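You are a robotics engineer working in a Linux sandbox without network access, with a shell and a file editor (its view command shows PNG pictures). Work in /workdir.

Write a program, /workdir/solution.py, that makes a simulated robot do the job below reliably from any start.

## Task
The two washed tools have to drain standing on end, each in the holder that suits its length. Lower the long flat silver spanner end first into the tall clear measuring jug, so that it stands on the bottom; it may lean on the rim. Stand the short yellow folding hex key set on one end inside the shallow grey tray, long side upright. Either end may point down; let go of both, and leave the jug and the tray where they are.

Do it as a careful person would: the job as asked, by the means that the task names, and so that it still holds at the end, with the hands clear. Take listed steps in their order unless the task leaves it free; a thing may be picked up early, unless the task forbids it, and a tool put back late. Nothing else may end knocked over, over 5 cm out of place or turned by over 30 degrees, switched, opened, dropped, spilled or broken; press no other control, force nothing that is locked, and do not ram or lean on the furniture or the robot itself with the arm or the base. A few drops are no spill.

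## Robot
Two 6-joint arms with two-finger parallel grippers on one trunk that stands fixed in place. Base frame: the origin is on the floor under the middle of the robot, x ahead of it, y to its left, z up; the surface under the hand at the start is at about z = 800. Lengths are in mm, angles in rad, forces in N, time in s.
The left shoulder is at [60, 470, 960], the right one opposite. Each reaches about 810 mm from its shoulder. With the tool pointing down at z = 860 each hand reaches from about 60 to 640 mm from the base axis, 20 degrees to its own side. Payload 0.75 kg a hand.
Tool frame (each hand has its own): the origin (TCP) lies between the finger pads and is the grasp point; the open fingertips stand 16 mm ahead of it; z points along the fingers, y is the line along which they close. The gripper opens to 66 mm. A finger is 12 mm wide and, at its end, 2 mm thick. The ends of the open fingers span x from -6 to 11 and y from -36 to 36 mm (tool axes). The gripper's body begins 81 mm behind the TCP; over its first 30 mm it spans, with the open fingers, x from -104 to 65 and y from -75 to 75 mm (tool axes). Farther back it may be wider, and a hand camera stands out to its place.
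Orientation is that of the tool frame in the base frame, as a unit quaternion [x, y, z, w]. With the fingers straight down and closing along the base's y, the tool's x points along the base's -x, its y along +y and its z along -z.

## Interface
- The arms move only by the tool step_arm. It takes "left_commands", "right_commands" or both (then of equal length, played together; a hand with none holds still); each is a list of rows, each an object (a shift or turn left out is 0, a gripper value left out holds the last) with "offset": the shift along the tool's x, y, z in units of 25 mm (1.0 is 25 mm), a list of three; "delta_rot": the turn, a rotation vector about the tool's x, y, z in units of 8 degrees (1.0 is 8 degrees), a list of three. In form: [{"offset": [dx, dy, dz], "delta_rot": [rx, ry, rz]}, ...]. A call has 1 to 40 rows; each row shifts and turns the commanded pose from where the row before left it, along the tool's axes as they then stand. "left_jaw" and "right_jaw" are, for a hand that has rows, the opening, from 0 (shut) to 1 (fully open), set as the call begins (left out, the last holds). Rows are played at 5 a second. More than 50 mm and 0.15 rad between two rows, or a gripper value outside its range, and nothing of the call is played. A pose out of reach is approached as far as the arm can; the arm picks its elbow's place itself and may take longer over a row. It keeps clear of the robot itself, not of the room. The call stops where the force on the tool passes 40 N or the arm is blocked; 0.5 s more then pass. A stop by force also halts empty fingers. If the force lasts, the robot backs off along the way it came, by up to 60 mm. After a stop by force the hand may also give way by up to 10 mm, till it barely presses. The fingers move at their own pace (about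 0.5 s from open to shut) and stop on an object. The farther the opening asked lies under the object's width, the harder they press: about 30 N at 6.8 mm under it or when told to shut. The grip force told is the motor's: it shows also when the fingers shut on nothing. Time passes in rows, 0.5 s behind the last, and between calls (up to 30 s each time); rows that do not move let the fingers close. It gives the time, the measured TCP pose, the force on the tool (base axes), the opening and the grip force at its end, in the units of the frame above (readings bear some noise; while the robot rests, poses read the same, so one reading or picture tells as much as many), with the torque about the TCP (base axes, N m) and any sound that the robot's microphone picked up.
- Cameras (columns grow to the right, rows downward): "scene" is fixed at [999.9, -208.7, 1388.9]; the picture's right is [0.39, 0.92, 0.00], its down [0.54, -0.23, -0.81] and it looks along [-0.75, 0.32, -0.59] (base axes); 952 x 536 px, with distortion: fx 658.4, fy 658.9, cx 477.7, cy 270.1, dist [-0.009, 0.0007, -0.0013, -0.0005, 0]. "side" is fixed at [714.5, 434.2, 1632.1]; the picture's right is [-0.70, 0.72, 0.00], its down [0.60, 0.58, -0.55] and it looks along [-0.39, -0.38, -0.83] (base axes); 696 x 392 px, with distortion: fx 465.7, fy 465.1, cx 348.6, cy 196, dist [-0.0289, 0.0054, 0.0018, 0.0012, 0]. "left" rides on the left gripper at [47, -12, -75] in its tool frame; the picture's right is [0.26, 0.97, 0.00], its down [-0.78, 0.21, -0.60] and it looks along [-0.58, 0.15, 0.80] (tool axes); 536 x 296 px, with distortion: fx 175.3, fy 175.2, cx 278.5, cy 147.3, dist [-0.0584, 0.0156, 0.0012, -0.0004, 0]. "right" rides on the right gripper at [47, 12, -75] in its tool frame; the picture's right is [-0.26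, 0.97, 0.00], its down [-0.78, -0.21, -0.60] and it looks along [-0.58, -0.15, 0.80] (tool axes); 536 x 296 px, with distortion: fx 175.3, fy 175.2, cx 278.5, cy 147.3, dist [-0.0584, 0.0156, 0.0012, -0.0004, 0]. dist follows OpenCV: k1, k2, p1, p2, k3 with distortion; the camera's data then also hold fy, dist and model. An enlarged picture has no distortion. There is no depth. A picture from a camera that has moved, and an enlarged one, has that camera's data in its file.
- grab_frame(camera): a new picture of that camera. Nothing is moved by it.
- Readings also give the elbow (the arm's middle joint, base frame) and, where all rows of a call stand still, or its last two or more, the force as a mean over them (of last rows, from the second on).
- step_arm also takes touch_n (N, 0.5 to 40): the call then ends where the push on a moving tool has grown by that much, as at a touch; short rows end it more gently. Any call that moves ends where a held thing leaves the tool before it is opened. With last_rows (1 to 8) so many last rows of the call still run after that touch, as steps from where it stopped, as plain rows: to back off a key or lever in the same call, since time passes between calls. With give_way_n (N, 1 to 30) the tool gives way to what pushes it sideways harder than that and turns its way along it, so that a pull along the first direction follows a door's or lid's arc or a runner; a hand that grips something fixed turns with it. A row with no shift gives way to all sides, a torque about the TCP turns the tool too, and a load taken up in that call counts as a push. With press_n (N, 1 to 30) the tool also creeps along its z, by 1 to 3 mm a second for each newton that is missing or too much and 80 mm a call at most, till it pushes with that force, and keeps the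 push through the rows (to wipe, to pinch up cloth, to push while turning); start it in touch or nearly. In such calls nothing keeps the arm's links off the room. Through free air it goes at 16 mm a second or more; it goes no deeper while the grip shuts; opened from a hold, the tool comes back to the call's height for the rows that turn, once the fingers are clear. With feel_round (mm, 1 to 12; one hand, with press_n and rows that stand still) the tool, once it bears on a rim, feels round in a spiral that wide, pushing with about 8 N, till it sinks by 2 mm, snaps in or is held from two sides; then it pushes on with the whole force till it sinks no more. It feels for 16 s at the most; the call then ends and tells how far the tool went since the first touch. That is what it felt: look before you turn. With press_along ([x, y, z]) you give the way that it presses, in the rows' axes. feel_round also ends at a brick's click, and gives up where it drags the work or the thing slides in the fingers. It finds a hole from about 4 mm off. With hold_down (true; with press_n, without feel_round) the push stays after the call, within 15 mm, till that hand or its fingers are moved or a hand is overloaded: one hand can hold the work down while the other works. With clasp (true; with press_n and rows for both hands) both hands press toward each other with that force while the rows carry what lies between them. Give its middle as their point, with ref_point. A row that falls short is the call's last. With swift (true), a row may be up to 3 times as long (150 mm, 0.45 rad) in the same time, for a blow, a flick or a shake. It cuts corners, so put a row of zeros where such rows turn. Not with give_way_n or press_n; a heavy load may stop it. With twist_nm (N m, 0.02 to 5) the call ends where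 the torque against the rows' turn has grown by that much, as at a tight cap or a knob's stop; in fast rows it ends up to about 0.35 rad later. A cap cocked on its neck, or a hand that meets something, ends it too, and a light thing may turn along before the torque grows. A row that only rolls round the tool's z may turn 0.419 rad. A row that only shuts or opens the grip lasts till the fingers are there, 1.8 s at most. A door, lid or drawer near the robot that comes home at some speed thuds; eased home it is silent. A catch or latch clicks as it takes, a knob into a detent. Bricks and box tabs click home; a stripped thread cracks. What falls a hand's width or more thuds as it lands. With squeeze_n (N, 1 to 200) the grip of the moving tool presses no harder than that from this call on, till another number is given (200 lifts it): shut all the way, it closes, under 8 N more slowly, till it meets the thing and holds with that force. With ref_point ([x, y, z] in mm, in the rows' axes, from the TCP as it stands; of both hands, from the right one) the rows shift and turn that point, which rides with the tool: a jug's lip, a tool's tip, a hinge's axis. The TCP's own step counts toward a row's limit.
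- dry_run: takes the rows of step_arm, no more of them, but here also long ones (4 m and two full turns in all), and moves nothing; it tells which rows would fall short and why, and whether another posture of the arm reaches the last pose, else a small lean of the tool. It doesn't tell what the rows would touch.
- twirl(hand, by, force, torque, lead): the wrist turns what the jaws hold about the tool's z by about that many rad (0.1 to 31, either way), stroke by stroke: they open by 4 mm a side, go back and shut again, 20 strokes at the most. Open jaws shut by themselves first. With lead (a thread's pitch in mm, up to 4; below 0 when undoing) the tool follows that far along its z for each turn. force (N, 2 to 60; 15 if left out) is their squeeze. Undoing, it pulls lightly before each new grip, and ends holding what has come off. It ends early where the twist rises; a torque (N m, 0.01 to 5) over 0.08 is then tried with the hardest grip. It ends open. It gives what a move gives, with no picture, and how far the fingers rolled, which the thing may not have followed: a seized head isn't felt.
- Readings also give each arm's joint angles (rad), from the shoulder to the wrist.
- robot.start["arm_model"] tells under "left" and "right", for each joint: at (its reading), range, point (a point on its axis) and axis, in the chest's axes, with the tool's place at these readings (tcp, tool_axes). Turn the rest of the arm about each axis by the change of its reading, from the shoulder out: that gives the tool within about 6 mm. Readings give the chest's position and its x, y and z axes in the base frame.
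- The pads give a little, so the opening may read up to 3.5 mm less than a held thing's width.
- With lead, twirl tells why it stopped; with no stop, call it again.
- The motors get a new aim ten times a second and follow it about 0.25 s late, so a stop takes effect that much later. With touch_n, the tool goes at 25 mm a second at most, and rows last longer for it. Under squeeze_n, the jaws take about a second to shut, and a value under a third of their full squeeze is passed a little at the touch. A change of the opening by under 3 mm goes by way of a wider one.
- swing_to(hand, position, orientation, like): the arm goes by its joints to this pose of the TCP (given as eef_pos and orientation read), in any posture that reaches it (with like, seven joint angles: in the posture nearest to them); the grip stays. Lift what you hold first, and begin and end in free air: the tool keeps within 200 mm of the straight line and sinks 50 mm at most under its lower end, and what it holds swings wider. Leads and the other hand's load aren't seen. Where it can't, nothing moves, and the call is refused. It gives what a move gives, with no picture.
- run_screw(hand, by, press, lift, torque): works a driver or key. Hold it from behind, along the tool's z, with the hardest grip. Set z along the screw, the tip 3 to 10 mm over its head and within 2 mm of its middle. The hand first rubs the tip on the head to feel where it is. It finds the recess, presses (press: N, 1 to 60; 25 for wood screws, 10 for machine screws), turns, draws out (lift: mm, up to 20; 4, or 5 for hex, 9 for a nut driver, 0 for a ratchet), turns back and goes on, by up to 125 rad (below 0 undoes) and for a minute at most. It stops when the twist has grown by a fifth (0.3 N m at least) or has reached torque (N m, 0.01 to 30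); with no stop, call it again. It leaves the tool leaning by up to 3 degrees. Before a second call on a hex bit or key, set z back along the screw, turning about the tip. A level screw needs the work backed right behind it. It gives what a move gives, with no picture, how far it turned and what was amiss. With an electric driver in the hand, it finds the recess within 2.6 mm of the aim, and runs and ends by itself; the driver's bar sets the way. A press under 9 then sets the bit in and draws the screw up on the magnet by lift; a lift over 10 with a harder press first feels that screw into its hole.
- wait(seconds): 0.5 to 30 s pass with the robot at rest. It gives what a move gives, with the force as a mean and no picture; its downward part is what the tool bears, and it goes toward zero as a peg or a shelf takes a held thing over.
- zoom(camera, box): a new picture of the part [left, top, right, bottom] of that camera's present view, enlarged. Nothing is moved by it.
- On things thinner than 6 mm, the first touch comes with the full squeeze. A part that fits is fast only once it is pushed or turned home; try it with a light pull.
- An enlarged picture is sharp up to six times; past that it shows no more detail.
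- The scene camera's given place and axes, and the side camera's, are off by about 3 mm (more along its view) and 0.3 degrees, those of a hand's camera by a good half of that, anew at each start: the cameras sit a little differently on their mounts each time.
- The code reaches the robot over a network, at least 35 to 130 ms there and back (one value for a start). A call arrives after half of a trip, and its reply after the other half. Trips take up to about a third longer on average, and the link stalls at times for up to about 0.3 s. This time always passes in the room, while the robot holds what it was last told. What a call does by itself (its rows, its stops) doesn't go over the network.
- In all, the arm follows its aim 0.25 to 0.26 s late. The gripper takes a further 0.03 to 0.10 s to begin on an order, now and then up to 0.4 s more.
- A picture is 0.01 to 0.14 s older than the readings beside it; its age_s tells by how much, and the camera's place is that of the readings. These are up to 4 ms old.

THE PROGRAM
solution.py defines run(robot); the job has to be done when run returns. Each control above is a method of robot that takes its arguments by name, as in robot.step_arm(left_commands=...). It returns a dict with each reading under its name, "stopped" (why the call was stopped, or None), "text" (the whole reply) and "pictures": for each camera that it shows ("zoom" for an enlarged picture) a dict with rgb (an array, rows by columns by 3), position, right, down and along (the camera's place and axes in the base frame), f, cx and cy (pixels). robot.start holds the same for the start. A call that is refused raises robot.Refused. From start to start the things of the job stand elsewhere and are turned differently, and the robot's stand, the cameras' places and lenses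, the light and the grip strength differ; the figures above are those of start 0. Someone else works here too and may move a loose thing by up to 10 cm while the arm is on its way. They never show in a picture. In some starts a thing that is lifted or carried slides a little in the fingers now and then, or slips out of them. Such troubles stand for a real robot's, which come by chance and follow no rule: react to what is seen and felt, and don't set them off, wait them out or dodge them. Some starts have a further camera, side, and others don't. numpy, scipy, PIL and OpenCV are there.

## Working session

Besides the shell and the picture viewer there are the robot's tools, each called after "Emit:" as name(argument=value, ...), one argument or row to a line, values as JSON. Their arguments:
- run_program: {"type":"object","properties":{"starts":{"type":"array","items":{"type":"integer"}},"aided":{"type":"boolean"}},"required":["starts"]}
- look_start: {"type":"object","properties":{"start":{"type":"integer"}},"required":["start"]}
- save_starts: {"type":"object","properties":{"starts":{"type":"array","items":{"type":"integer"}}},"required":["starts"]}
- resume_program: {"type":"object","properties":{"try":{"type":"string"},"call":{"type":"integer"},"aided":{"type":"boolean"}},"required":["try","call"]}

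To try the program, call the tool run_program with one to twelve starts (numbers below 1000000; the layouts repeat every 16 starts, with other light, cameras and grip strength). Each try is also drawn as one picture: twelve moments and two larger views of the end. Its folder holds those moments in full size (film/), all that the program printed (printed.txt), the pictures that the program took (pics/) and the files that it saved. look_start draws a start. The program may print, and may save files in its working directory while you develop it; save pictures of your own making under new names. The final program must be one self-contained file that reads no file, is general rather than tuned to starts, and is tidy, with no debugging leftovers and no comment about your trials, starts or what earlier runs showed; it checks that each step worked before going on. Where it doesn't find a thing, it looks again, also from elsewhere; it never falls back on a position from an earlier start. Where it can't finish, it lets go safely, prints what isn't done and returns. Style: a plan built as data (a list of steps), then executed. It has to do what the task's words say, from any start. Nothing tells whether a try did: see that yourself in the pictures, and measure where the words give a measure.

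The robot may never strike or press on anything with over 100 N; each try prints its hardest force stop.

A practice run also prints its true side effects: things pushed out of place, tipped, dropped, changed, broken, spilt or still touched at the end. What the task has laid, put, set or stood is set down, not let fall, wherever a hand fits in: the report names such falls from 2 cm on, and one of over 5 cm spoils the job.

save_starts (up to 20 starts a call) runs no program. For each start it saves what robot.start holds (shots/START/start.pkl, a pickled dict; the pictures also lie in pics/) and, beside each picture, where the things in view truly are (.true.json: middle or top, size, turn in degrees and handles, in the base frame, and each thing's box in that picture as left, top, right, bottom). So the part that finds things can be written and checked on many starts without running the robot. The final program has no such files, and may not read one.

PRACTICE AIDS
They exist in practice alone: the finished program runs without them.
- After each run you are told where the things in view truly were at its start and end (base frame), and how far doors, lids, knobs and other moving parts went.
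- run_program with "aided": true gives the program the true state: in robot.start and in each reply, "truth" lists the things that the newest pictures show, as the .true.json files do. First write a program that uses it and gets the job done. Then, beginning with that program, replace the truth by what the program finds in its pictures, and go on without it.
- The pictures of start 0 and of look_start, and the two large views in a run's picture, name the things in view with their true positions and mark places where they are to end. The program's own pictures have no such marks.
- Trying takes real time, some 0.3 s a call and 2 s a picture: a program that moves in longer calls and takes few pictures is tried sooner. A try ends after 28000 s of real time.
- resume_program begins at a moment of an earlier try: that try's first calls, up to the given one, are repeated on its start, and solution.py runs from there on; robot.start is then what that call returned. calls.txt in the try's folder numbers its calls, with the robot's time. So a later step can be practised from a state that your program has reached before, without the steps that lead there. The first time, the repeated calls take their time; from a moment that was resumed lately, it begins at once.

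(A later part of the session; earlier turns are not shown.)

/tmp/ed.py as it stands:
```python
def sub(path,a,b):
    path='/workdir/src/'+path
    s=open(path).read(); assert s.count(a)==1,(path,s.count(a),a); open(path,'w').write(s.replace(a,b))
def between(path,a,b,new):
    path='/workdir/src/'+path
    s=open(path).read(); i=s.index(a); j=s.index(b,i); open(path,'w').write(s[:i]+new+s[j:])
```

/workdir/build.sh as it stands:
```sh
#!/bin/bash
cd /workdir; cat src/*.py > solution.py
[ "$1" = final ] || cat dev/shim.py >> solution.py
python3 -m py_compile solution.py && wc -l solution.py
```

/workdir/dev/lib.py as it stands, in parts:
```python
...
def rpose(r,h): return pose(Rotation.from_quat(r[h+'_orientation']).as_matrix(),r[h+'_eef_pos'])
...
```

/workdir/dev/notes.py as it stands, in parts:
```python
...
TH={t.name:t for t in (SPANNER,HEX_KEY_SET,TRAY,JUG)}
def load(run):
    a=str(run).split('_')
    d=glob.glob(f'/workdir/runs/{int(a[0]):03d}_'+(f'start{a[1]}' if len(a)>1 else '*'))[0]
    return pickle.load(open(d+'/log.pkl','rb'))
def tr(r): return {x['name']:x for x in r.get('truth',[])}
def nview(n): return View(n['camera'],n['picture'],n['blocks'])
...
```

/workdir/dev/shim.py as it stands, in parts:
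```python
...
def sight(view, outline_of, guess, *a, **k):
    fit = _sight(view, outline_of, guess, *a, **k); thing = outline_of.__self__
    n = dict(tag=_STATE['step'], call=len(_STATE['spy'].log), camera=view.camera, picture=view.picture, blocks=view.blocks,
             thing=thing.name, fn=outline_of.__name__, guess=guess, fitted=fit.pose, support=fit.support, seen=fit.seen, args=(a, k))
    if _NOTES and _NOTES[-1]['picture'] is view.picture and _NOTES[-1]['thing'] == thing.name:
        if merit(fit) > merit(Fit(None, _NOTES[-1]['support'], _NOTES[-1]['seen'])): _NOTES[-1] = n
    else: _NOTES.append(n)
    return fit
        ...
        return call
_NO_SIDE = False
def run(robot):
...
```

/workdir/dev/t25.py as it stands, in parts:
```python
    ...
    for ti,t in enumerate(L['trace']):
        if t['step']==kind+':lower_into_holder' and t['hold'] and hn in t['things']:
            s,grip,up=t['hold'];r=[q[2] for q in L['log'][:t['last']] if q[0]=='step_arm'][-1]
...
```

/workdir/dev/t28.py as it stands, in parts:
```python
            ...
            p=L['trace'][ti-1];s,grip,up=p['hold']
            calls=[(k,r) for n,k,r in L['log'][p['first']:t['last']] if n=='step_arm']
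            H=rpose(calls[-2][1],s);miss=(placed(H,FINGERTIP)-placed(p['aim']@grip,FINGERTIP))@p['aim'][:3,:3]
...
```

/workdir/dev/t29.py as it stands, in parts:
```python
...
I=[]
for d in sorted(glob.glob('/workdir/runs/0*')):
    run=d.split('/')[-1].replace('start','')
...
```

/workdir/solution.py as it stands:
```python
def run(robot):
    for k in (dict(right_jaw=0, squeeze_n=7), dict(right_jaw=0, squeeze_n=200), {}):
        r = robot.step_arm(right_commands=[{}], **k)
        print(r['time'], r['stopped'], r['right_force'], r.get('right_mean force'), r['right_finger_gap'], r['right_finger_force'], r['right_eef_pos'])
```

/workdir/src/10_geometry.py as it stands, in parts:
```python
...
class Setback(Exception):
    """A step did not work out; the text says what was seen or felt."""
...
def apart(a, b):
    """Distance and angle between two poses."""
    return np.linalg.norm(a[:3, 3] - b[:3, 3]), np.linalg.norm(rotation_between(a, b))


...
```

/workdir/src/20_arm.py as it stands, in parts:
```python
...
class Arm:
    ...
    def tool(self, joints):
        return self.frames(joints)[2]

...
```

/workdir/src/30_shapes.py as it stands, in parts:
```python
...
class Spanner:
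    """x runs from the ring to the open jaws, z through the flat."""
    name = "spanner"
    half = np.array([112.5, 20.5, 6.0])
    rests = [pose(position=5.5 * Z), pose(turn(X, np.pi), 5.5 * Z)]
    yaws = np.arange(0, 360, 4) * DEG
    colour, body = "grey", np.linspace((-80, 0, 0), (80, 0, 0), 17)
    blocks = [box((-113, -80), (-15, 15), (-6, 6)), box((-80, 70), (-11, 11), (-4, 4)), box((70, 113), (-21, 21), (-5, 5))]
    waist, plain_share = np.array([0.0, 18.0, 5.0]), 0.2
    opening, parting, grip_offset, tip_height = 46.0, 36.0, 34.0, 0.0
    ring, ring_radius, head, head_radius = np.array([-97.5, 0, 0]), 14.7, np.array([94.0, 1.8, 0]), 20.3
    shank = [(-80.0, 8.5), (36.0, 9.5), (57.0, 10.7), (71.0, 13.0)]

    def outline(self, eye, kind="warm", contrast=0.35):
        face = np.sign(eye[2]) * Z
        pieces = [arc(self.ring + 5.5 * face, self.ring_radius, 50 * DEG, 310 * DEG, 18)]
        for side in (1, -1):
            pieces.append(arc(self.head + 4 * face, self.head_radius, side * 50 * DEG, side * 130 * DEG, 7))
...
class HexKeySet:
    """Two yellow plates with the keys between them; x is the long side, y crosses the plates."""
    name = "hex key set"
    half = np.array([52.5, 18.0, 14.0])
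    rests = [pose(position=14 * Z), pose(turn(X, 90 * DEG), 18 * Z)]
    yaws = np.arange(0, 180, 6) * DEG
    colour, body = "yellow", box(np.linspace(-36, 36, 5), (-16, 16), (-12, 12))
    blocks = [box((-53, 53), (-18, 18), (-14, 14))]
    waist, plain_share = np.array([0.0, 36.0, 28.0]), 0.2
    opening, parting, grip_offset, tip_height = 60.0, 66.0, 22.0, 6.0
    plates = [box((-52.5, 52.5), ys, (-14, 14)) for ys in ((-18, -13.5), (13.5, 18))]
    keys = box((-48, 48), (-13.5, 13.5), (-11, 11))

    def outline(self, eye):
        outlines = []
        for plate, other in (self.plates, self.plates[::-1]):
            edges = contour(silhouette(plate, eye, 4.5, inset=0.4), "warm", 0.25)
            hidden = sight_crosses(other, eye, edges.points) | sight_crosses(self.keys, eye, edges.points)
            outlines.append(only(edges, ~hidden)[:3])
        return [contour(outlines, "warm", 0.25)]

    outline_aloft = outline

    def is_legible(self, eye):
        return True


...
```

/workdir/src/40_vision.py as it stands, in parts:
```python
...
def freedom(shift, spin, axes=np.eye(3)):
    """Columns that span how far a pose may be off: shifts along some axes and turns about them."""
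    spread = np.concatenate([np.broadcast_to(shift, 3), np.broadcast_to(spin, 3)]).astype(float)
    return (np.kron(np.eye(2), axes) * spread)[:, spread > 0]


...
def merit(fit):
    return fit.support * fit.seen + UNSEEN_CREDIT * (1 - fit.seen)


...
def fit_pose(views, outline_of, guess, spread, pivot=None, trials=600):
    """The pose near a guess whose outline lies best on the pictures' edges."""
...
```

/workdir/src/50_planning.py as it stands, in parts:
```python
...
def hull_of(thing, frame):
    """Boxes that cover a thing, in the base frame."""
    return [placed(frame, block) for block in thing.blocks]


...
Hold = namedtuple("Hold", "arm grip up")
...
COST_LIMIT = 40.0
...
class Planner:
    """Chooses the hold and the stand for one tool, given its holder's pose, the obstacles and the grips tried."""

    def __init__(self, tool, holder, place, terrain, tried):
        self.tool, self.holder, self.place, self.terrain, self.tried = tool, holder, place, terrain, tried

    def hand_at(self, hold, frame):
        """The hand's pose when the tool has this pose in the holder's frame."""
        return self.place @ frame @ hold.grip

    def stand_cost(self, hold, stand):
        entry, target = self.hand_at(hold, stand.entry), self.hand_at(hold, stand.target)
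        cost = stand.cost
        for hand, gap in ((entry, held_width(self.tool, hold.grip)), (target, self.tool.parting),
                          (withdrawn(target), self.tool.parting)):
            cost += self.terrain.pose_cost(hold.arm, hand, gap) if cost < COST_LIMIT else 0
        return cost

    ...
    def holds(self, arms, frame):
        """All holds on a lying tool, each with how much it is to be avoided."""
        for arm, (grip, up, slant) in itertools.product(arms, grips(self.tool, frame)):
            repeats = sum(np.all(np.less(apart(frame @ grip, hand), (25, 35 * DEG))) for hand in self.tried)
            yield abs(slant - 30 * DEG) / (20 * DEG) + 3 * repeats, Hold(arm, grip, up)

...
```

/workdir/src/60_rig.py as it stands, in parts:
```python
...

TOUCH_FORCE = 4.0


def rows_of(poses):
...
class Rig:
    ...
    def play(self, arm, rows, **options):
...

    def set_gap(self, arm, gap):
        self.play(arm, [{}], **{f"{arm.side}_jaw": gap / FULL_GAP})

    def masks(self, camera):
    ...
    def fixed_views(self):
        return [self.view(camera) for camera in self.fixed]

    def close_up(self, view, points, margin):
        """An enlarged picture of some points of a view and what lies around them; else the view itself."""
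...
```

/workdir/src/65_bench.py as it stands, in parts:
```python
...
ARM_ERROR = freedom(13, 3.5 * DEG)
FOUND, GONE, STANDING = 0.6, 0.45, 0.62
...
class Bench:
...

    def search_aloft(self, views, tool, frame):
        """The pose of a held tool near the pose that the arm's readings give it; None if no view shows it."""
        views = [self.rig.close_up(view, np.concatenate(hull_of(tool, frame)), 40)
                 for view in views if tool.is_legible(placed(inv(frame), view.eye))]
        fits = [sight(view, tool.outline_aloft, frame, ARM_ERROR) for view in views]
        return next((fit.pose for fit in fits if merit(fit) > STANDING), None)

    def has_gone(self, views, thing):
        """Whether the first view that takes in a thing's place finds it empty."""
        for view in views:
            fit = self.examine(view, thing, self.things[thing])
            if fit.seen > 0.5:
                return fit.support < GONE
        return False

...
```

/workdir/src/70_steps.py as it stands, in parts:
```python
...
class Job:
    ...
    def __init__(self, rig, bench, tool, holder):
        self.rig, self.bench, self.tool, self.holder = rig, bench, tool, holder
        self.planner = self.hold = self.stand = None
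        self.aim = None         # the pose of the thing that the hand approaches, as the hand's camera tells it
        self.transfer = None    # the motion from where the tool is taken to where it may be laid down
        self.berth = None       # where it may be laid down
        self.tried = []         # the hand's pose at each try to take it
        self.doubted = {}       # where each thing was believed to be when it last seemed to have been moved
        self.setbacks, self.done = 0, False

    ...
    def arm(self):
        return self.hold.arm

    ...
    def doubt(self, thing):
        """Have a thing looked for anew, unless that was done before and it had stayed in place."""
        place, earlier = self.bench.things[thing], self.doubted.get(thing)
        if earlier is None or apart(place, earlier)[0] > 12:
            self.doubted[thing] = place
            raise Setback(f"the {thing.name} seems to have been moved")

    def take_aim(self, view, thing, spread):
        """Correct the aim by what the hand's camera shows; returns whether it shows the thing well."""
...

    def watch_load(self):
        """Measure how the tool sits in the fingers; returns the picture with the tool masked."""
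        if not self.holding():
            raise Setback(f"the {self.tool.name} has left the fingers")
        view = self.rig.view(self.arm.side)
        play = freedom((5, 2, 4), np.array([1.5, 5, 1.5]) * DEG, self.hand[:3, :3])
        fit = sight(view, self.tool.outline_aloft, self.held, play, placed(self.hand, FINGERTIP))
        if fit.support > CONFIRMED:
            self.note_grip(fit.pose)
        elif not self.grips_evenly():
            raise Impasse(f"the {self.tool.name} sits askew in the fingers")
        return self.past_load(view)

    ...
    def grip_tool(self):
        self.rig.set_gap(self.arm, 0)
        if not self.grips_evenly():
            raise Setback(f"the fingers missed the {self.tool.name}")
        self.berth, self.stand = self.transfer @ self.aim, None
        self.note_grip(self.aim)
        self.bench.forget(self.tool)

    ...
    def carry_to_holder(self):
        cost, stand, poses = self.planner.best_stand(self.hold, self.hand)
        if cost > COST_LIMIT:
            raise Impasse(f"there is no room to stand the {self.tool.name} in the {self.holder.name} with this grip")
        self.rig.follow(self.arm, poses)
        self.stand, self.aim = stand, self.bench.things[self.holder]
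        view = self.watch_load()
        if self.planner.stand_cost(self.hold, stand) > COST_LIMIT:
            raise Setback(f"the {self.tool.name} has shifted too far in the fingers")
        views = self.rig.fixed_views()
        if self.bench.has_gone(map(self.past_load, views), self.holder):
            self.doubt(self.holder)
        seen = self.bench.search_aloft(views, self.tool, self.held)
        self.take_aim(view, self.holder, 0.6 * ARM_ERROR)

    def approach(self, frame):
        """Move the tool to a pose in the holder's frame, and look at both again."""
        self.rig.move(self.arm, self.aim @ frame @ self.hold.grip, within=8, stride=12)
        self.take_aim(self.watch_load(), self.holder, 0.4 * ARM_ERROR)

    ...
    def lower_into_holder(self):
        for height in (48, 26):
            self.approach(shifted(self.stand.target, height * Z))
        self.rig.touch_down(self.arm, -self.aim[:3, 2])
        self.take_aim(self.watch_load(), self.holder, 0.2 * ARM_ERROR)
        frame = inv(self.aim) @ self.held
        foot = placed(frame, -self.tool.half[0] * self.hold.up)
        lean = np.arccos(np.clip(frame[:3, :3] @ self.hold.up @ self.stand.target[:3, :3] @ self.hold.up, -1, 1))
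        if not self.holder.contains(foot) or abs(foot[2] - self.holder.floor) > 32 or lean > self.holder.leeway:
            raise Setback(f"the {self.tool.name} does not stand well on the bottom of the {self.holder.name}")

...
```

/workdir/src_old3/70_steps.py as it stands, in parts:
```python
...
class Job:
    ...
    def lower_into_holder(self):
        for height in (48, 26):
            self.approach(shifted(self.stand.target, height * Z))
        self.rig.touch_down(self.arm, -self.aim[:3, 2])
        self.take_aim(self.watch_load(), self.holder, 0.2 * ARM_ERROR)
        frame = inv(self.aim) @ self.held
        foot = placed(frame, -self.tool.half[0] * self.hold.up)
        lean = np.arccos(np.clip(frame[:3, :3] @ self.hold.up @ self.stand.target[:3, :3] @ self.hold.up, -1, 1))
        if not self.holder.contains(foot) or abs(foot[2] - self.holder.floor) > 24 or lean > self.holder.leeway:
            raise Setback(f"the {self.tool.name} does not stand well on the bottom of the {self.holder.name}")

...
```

Emit:
resume_program(
  try="019_start93",
  call=17,
  aided=true,
)

```text
start 93: the program ran to its end; ended at 37 s after 3 calls; force stops 0; side effects: spanner is still touched; picture: runs/022_start93/film.png
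truly, at the start (base frame, mm): spanner middle [354.0, -133.0, 805.0], turned -110.0 degrees; jug top [510.0, -13.0, 804.0], turned 4.0 degrees; hex key set middle [480.0, 209.0, 814.0], turned -168.0 degrees; clip tray top [334.0, 123.0, 804.0], turned 179.0 degrees; hose clips tray middle [334.0, 123.0, 822.0], turned 179.0 degrees; measuring jug middle [525.0, -12.0, 872.0], turned 4.0 degrees; loose bypass pump outlet elbow middle [553.0, 321.0, 851.0], turned to 0.0 degrees (shut 0.0, open -90.0); test front clamp lever middle [595.0, 50.0, 851.0], turned to 42.0 degrees (shut 0.0, open 42.0); test front clamp arm middle [637.0, 50.0, 845.0], turned to 80.0 degrees (shut 0.0, open 80.0); bypass pump middle [615.0, 405.0, 847.0], turned -90.0 degrees; loose bypass pump inlet elbow middle [677.0, 321.0, 851.0], turned to 0.0 degrees (shut 0.0, open -90.0)
truly, at the end (base frame, mm): spanner middle [351.0, -132.0, 805.0], turned -111.0 degrees; jug top [510.0, -13.0, 804.0], turned 4.0 degrees; hex key set middle [480.0, 209.0, 814.0], turned -168.0 degrees; clip tray top [334.0, 123.0, 804.0], turned 179.0 degrees; measuring jug middle [525.0, -12.0, 872.0], turned 4.0 degrees; hose clips tray middle [334.0, 123.0, 822.0], turned 179.0 degrees; pressure switch pump middle [614.0, -341.0, 847.0], turned -90.0 degrees; test front clamp lever middle [595.0, 50.0, 851.0], turned to 42.0 degrees (shut 0.0, open 42.0); loose switch pump outlet elbow middle [553.0, -414.0, 851.0], turned to 0.0 degrees (shut 0.0, open -90.0); red pump lead middle [689.0, -253.0, 806.0]; test front clamp arm middle [637.0, 50.0, 845.0], turned to 80.0 degrees (shut 0.0, open 80.0); black pump lead middle [692.0, -247.0, 806.0]; loose switch pump inlet elbow middle [677.0, -414.0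, 851.0], turned to 0.0 degrees (shut 0.0, open -90.0); loose switch pump connector middle [723.0, -377.0, 807.0], turned -86.0 degrees
truly, parts that move: loose bypass pump outlet elbow turns from 0 (shut) to -90 (open) degrees: 0 at the start, 0 to 0 on the way, 0 at the end; test front clamp lever turns from 0 (shut) to 42 (open) degrees: 42 at the start, 42 to 42 on the way, 42 at the end; test front clamp arm turns from 0 (shut) to 80 (open) degrees: 80 at the start, 80 to 80 on the way, 80 at the end; loose bypass pump inlet elbow turns from 0 (shut) to -90 (open) degrees: 0 at the start, 0 to 0 on the way, 0 at the end; loose switch pump outlet elbow turns from 0 (shut) to -90 (open) degrees: 0 at the start, 0 to 0 on the way, 0 at the end; loose switch pump inlet elbow turns from 0 (shut) to -90 (open) degrees: 0 at the start, 0 to 0 on the way, 0 at the end
34.7 None [-7.6, -3.7, 11.6] [-8.83, -6.34, 12.92] 19.7 6.4 [343.6, -163.4, 819.8]
36.0 None [-6.1, -3.6, 9.2] [-6.93, -3.58, 10.37] 19.0 32.8 [343.8, -163.4, 819.8]
36.7 None [-6.6, -4.2, 9.2] [-6.44, -3.95, 10.09] 19.0 32.6 [343.9, -163.4, 819.8]
```

```bash
cd /workdir/dev; cat > t30.py <<'EOF'
from notes import *
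kind=sys.argv[2];name='hex key set' if kind=='hex' else 'spanner'; tool=TH[name]; hn='tray' if kind=='hex' else 'jug';holder=TH[hn];tn='clip tray' if kind=='hex' else 'jug'
for d in sorted(glob.glob('/workdir/runs/0*')):
    run=d.split('/')[-1].replace('start','')
    if int(run[:3])<int(sys.argv[1]) or not os.path.exists(d+'/log.pkl'): continue
    L=load(run)
    for ti,t in enumerate(L['trace']):
        if t['step']==kind+':lower_into_holder' and t['hold'] and hn in t['things']:
            s,grip,up=t['hold'];r=[q[2] for q in L['log'][:t['last']] if q[0]=='step_arm'][-1]
            x=[tr(q[2])[name] for q in L['log'][:t['last']] if name in tr(q[2])][-1]
            h=[tr(q[2])[tn] for q in L['log'][:t['first']] if tn in tr(q[2])][-1]
            place=t['things'][hn];perr=(place[:2,3]-np.array(h['top'])[:2])
            held=rpose(r,s)@inv(grip);first=L['trace'][ti-2]['first']
            N=[n for n in L['notes'] if n['thing']==hn and n['camera']==s and first<=n['call']<=t['last']]
            F=[n for n in L['notes'] if n['thing']==name and n['camera'] in FIXED_CAMERAS and first<=n['call']<=t['last']]
            true=np.array(x['centre'])+np.r_[perr,0]
            def err(aim): return f"{(true-(place@inv(aim)@held)[:3,3]).round().astype(int)}{round(np.degrees(np.arcsin(abs((place@inv(aim)@held)[2,0])))-(90-abs(90-x.get('tilt',0)))):3d}"
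            def chain(aim,spreads):
                out=[err(aim)]
                for n,sp in zip(N,spreads):
                    f=sight(nview(n),holder.outline,aim,sp*ARM_ERROR,n['args'][0][1])
                    if f.support>CONFIRMED and f.seen>.2: aim=f.pose
                    out.append(err(aim))
                return ' '.join(out[i] for i in (0,1,2,4,5))
            print(run,int(run[4:])%16,'\n   read ',chain(place,(.6,.4,.4,.4,.2)))
            good=[n for n in F if merit(Fit(None,n['support'],n['seen']))>STANDING]
            if not good: continue
            g=good[0]['guess']
            print('   first',chain(g@inv(good[0]['fitted'])@place,(.4,.3,.3,.3,.2)),good[0]['camera'])
            if len(good)>1:
                f=fit_pose([nview(n) for n in good],tool.outline_aloft,good[0]['fitted'],ARM_ERROR*.6,trials=2000)
                print('   joint',chain(g@inv(f.pose)@place,(.4,.3,.3,.3,.2)),round(f.support,2))
EOF
python3 t30.py 19 hex; python3 t30.py 19 spa
```

```text
019_82 2 
   read  [-1  7  6]  0 [-1  7  6]  0 [-2  3  7]  0 [-2  1  5]  0 [-2  0  3]  0
   first [4 1 2]  0 [4 2 3]  0 [4 2 4]  0 [0 1 1]  0 [-1  0  0]  0 scene
   joint [0 7 6] -1 [-1  3  7] -1 [-1  3  8] -1 [-4  2  6]  0 [-4  0  4]  0 0.69
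019_83 3 
   read  [-8 -5 -1] -1 [-3 -6  0]  0 [-3 -6  0]  0 [-1 -2  1] -1 [-2  0  1] -1
   first [-2 -4  4] -1 [-1 -5  4] -1 [-1 -5  4] -1 [-1 -2  1] -1 [-1  0  1] -1 scene
   joint [ 2 -4 10] -2 [ 2 -5 12] -2 [ 2 -5 12] -2 [ 0 -1  8] -2 [-2  0  5] -2 0.85
019_85 5 
   read  [14  3  9] -1 [-7  5 11]  0 [ 1  5 10]  0 [14  3 -3] -1 [13  1 -5]  0
   first [-6  6  4] -2 [-6  5  6] -2 [0 5 5] -1 [ 1  2 -2] -2 [-1  0 -2] -2 scene
019_87 7 
   read  [ 1  1 -8] -1 [-4 -7 -2] -1 [-3 -7 -2] -1 [-1 -6  9] -1 [ 0 -3  3] -1
   first [-3 -3  2] -3 [-3 -7  3] -3 [-2 -6  4] -3 [ 0 -6 10] -2 [ 1 -3  4] -3 scene
   joint [ -2  -2 -11] -3 [ -4  -5 -10] -3 [-3 -6 -7] -3 [-2 -4 -6] -3 [ 0 -2 -1] -2 0.72
019_89 9 
   read  [-33  -8 -16] -5 [-1 -9 -1] -1 [-1 -8  0] -1 [ 0 -5 -1] -1 [ 0 -3 -1] -1
   first [ -7   6 -16] -4 [ 0 -8 -1] -3 [ 0 -7 -1] -3 [ 1 -5 -1] -3 [ 1 -3 -1] -3 scene
   joint [ -8   6 -14] -4 [-1 -7 -3] -4 [-1 -6 -2] -4 [-1 -4 -1] -4 [-1 -2 -1] -4 0.6
019_90 10 
   read  [14  5 10]  0 [10 13  0]  1 [10 13  0]  1 [0 6 2]  1 [-2  3  1]  2
   first [6 8 2] -1 [5 9 1] -1 [5 9 1] -1 [-1  5  3]  0 [-4  2  2]  0 scene
   joint [ 4 10 -4] -2 [5 9 0] -1 [5 9 0] -1 [-1  5  3] -1 [-4  2  2]  0 0.84
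019_91 11 
   read  [-15   0 -18]  5 [-16  -2 -16]  5 [-15  -1 -15]  5 [-14   1 -15]  5 [-14   1 -15]  5
   first [-8 -1 -5]  0 [-9 -3 -5] -1 [-9 -2 -4]  0 [-8 -1 -3]  0 [-8 -1 -3]  0 side
019_93 13 
   read  [12  0  7]  3 [ 8  3 -6]  3 [ 5  2 -5]  2 [ 2  1 -5]  2 [ 0  0 -3]  2
   first [ 6 -2 -5]  0 [ 8  2 -3]  0 [ 5  2 -2]  0 [ 2  1 -5]  1 [ 0  0 -4]  1 scene
019_82 2 
   read  [-5  1 -7]  6 [-4 -6 -8]  7 [-3 -6 -9]  7 [ 0 -5 -3]  6 [ 0 -4 -2]  6
019_83 3 
   read  [13  1  6] -2 [13  1  6] -2 [13  1  6] -2 [6 1 8] -1 [ 2 -4  5] -1
   first [17 -7  6]  2 [17 -7  6]  2 [17 -7  6]  2 [17 -7  6]  2 [17 -7  6]  2 scene
   joint [15 -7  2]  1 [15 -7  2]  1 [15 -7  2]  1 [ 6 -2  0]  1 [ 5 -3  0]  1 0.85
019_85 5 
   read  [-9 15  1]  5 [4 1 1]  3 [5 3 3]  3 [-4  3  0]  3 [-5  2  1]  3
019_87 7 
   read  [-8  6 -6]  1 [-8  6 -6]  1 [-8  6 -6]  1 [-8  6 -6]  1 [-8  6 -6]  1
   first [-19  -3   1]  1 [-19  -3   1]  1 [-19  -3   1]  1 [-19  -3   1]  1 [-19  -3   1]  1 scene
019_89 9 
   read  [-14   1  -6]  2 [-14   1  -6]  2 [-8 -2 -5]  2 [-2  0 -1]  2 [-1  1 -1]  2
019_90 10 
   read  [-5  2  4]  0 [-5  2  0]  1 [-5  2 -1]  1 [-5  2 -1]  1 [-3  0  0]  1
   first [ -8  20 -10]  1 [ -5   9 -10]  1 [-5  9 -9]  1 [-9  6 -8]  1 [-3  4 -2]  1 scene
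019_91 11 
   read  [ 3 -7  4]  1 [ 3 -7  4]  1 [ 3 -7  4]  1 [ 3 -7  4]  1 [ 0 -7  4]  1
   first [ 8 -8  5]  2 [ 8 -8  5]  2 [ 8 -8  5]  2 [ 8 -8  5]  2 [ 8 -8  5]  2 side
019_93 13 
   read  [-6  0  8]  4 [-6  0  8]  4 [-6  0  8]  4 [-6 -1  0]  4 [-6 -1  0]  4
   first [-7 14  1]  2 [-7 14  1]  2 [-7 14  1]  2 [-6  0  0]  2 [-5 -3  2]  2 scene
   joint [-10  15  -2]  2 [-10  15  -2]  2 [-10  15  -2]  2 [-6  0  0]  2 [-5 -3  1]  2 0.81
```

```bash
cd /workdir; cat > /tmp/e2.py <<'EOF'
import sys; sys.path.insert(0,'/tmp')
from ed import *
sub('30_shapes.py', "    waist, plain_share = np.array([0.0, 18.0, 5.0]), 0.2\n", "    waist, plain_share, shiny = np.array([0.0, 18.0, 5.0]), 0.2, True\n")
sub('30_shapes.py', "    waist, plain_share = np.array([0.0, 36.0, 28.0]), 0.2\n", "    waist, plain_share, shiny = np.array([0.0, 36.0, 28.0]), 0.2, False\n")
between('65_bench.py', "    def search_aloft", "    def has_gone", '''    def search_aloft(self, views, tool, frame):
        """The pose of a held tool near the one that the arm's readings give it; None if no view shows it."""
        for view in views:
            view = self.rig.close_up(view, np.concatenate(hull_of(tool, frame)), 40)
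            fit = sight(view, tool.outline_aloft, frame, freedom(13, 2.5 * DEG))
            if merit(fit) > STANDING:
                return fit.pose
        return None

''')
sub('60_rig.py', "TOUCH_FORCE = 4.0\n", "TOUCH_FORCE = 4.0\nLIGHT_SQUEEZE, FULL_SQUEEZE = 7.0, 200.0\n")
sub('60_rig.py', """    def set_gap(self, arm, gap):
        self.play(arm, [{}], **{f"{arm.side}_jaw": gap / FULL_GAP})
""", """    def set_gap(self, arm, gap, squeeze=FULL_SQUEEZE):
        self.play(arm, [{}], squeeze_n=squeeze, **{f"{arm.side}_jaw": gap / FULL_GAP})

    def grip(self, arm):
        \"\"\"Shut the fingers softly, so that they do not jolt the thing, then firmly.\"\"\"
        for squeeze in (LIGHT_SQUEEZE, FULL_SQUEEZE):
            self.set_gap(arm, 0, squeeze)
""")
sub('70_steps.py', "        self.rig.set_gap(self.arm, 0)\n", "        self.rig.grip(self.arm)\n")
between('70_steps.py', "        view = self.watch_load()\n        if self.planner.stand_cost", "    def approach", '''        view = self.watch_load()
        if self.planner.stand_cost(self.hold, stand) > COST_LIMIT:
            raise Setback(f"the {self.tool.name} has shifted too far in the fingers")
        self.aim_at_holder(view)

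''')
sub('70_steps.py', "    def watch_load(self):", '''    def aim_at_holder(self, view):
        """The load hides much of the holder from the hand's camera, so the fixed cameras tell the arm's error first."""
        views = self.rig.fixed_views()
        if self.bench.has_gone(map(self.past_load, views), self.holder):
            self.doubt(self.holder)
        seen = None if self.tool.shiny else self.bench.search_aloft(views, self.tool, self.held)
        if seen is not None:
            self.aim = self.held @ inv(seen) @ self.aim
        self.take_aim(view, self.holder, (0.6 if seen is None else 0.4) * ARM_ERROR)

    def watch_load(self):''')
sub('70_steps.py', "self.take_aim(self.watch_load(), self.holder, 0.4 * ARM_ERROR)", "self.take_aim(self.watch_load(), self.holder, 0.35 * ARM_ERROR)")
sub('70_steps.py', "abs(foot[2] - self.holder.floor) > 32", "abs(foot[2] - self.holder.floor) > 24")
sub('70_steps.py', "        for height in (48, 26):\n", "        self.tried.append(self.planner.hand_at(self.hold, self.stand.target))\n        for height in (48, 26):\n")
sub('70_steps.py', "# the hand's pose at each try to take it", "# the hand's pose at each try to take the tool or to stand it")
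sub('50_planning.py', """        cost = stand.cost
        for hand, gap""", """        cost = stand.cost + self.repeat_cost(target)
        for hand, gap""")
sub('50_planning.py', """            repeats = sum(np.all(np.less(apart(frame @ grip, hand), (25, 35 * DEG))) for hand in self.tried)
            yield abs(slant - 30 * DEG) / (20 * DEG) + 3 * repeats, Hold(arm, grip, up)""", """            yield abs(slant - 30 * DEG) / (20 * DEG) + self.repeat_cost(frame @ grip), Hold(arm, grip, up)""")
sub('50_planning.py', """    def stand_cost(self, hold, stand):""", """    def repeat_cost(self, hand):
        \"\"\"The cost of putting the hand where it has been at earlier tries.\"\"\"
        return 3 * sum(np.all(np.less(apart(hand, earlier), (45, 35 * DEG))) for earlier in self.tried)

    def stand_cost(self, hold, stand):""")
sub('50_planning.py', "the obstacles and the grips tried", "the obstacles and the earlier tries")
EOF
python3 /tmp/e2.py; ./build.sh; sed -n '/def hover_over_holder/,/def let_go/p' src/70_steps.py
```

```text
1501 solution.py
    def hover_over_holder(self):
        self.approach(self.stand.entry)

    def lower_into_holder(self):
        self.tried.append(self.planner.hand_at(self.hold, self.stand.target))
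        for height in (48, 26):
            self.approach(shifted(self.stand.target, height * Z))
        self.rig.touch_down(self.arm, -self.aim[:3, 2])
        self.take_aim(self.watch_load(), self.holder, 0.2 * ARM_ERROR)
        frame = inv(self.aim) @ self.held
        foot = placed(frame, -self.tool.half[0] * self.hold.up)
        lean = np.arccos(np.clip(frame[:3, :3] @ self.hold.up @ self.stand.target[:3, :3] @ self.hold.up, -1, 1))
        if not self.holder.contains(foot) or abs(foot[2] - self.holder.floor) > 24 or lean > self.holder.leeway:
            raise Setback(f"the {self.tool.name} does not stand well on the bottom of the {self.holder.name}")

    def let_go(self):
```

```bash
cd /workdir; sed -i 's/^_NO_SIDE = False/_NO_SIDE = True/' dev/shim.py; ./build.sh
```

```text
1501 solution.py
```

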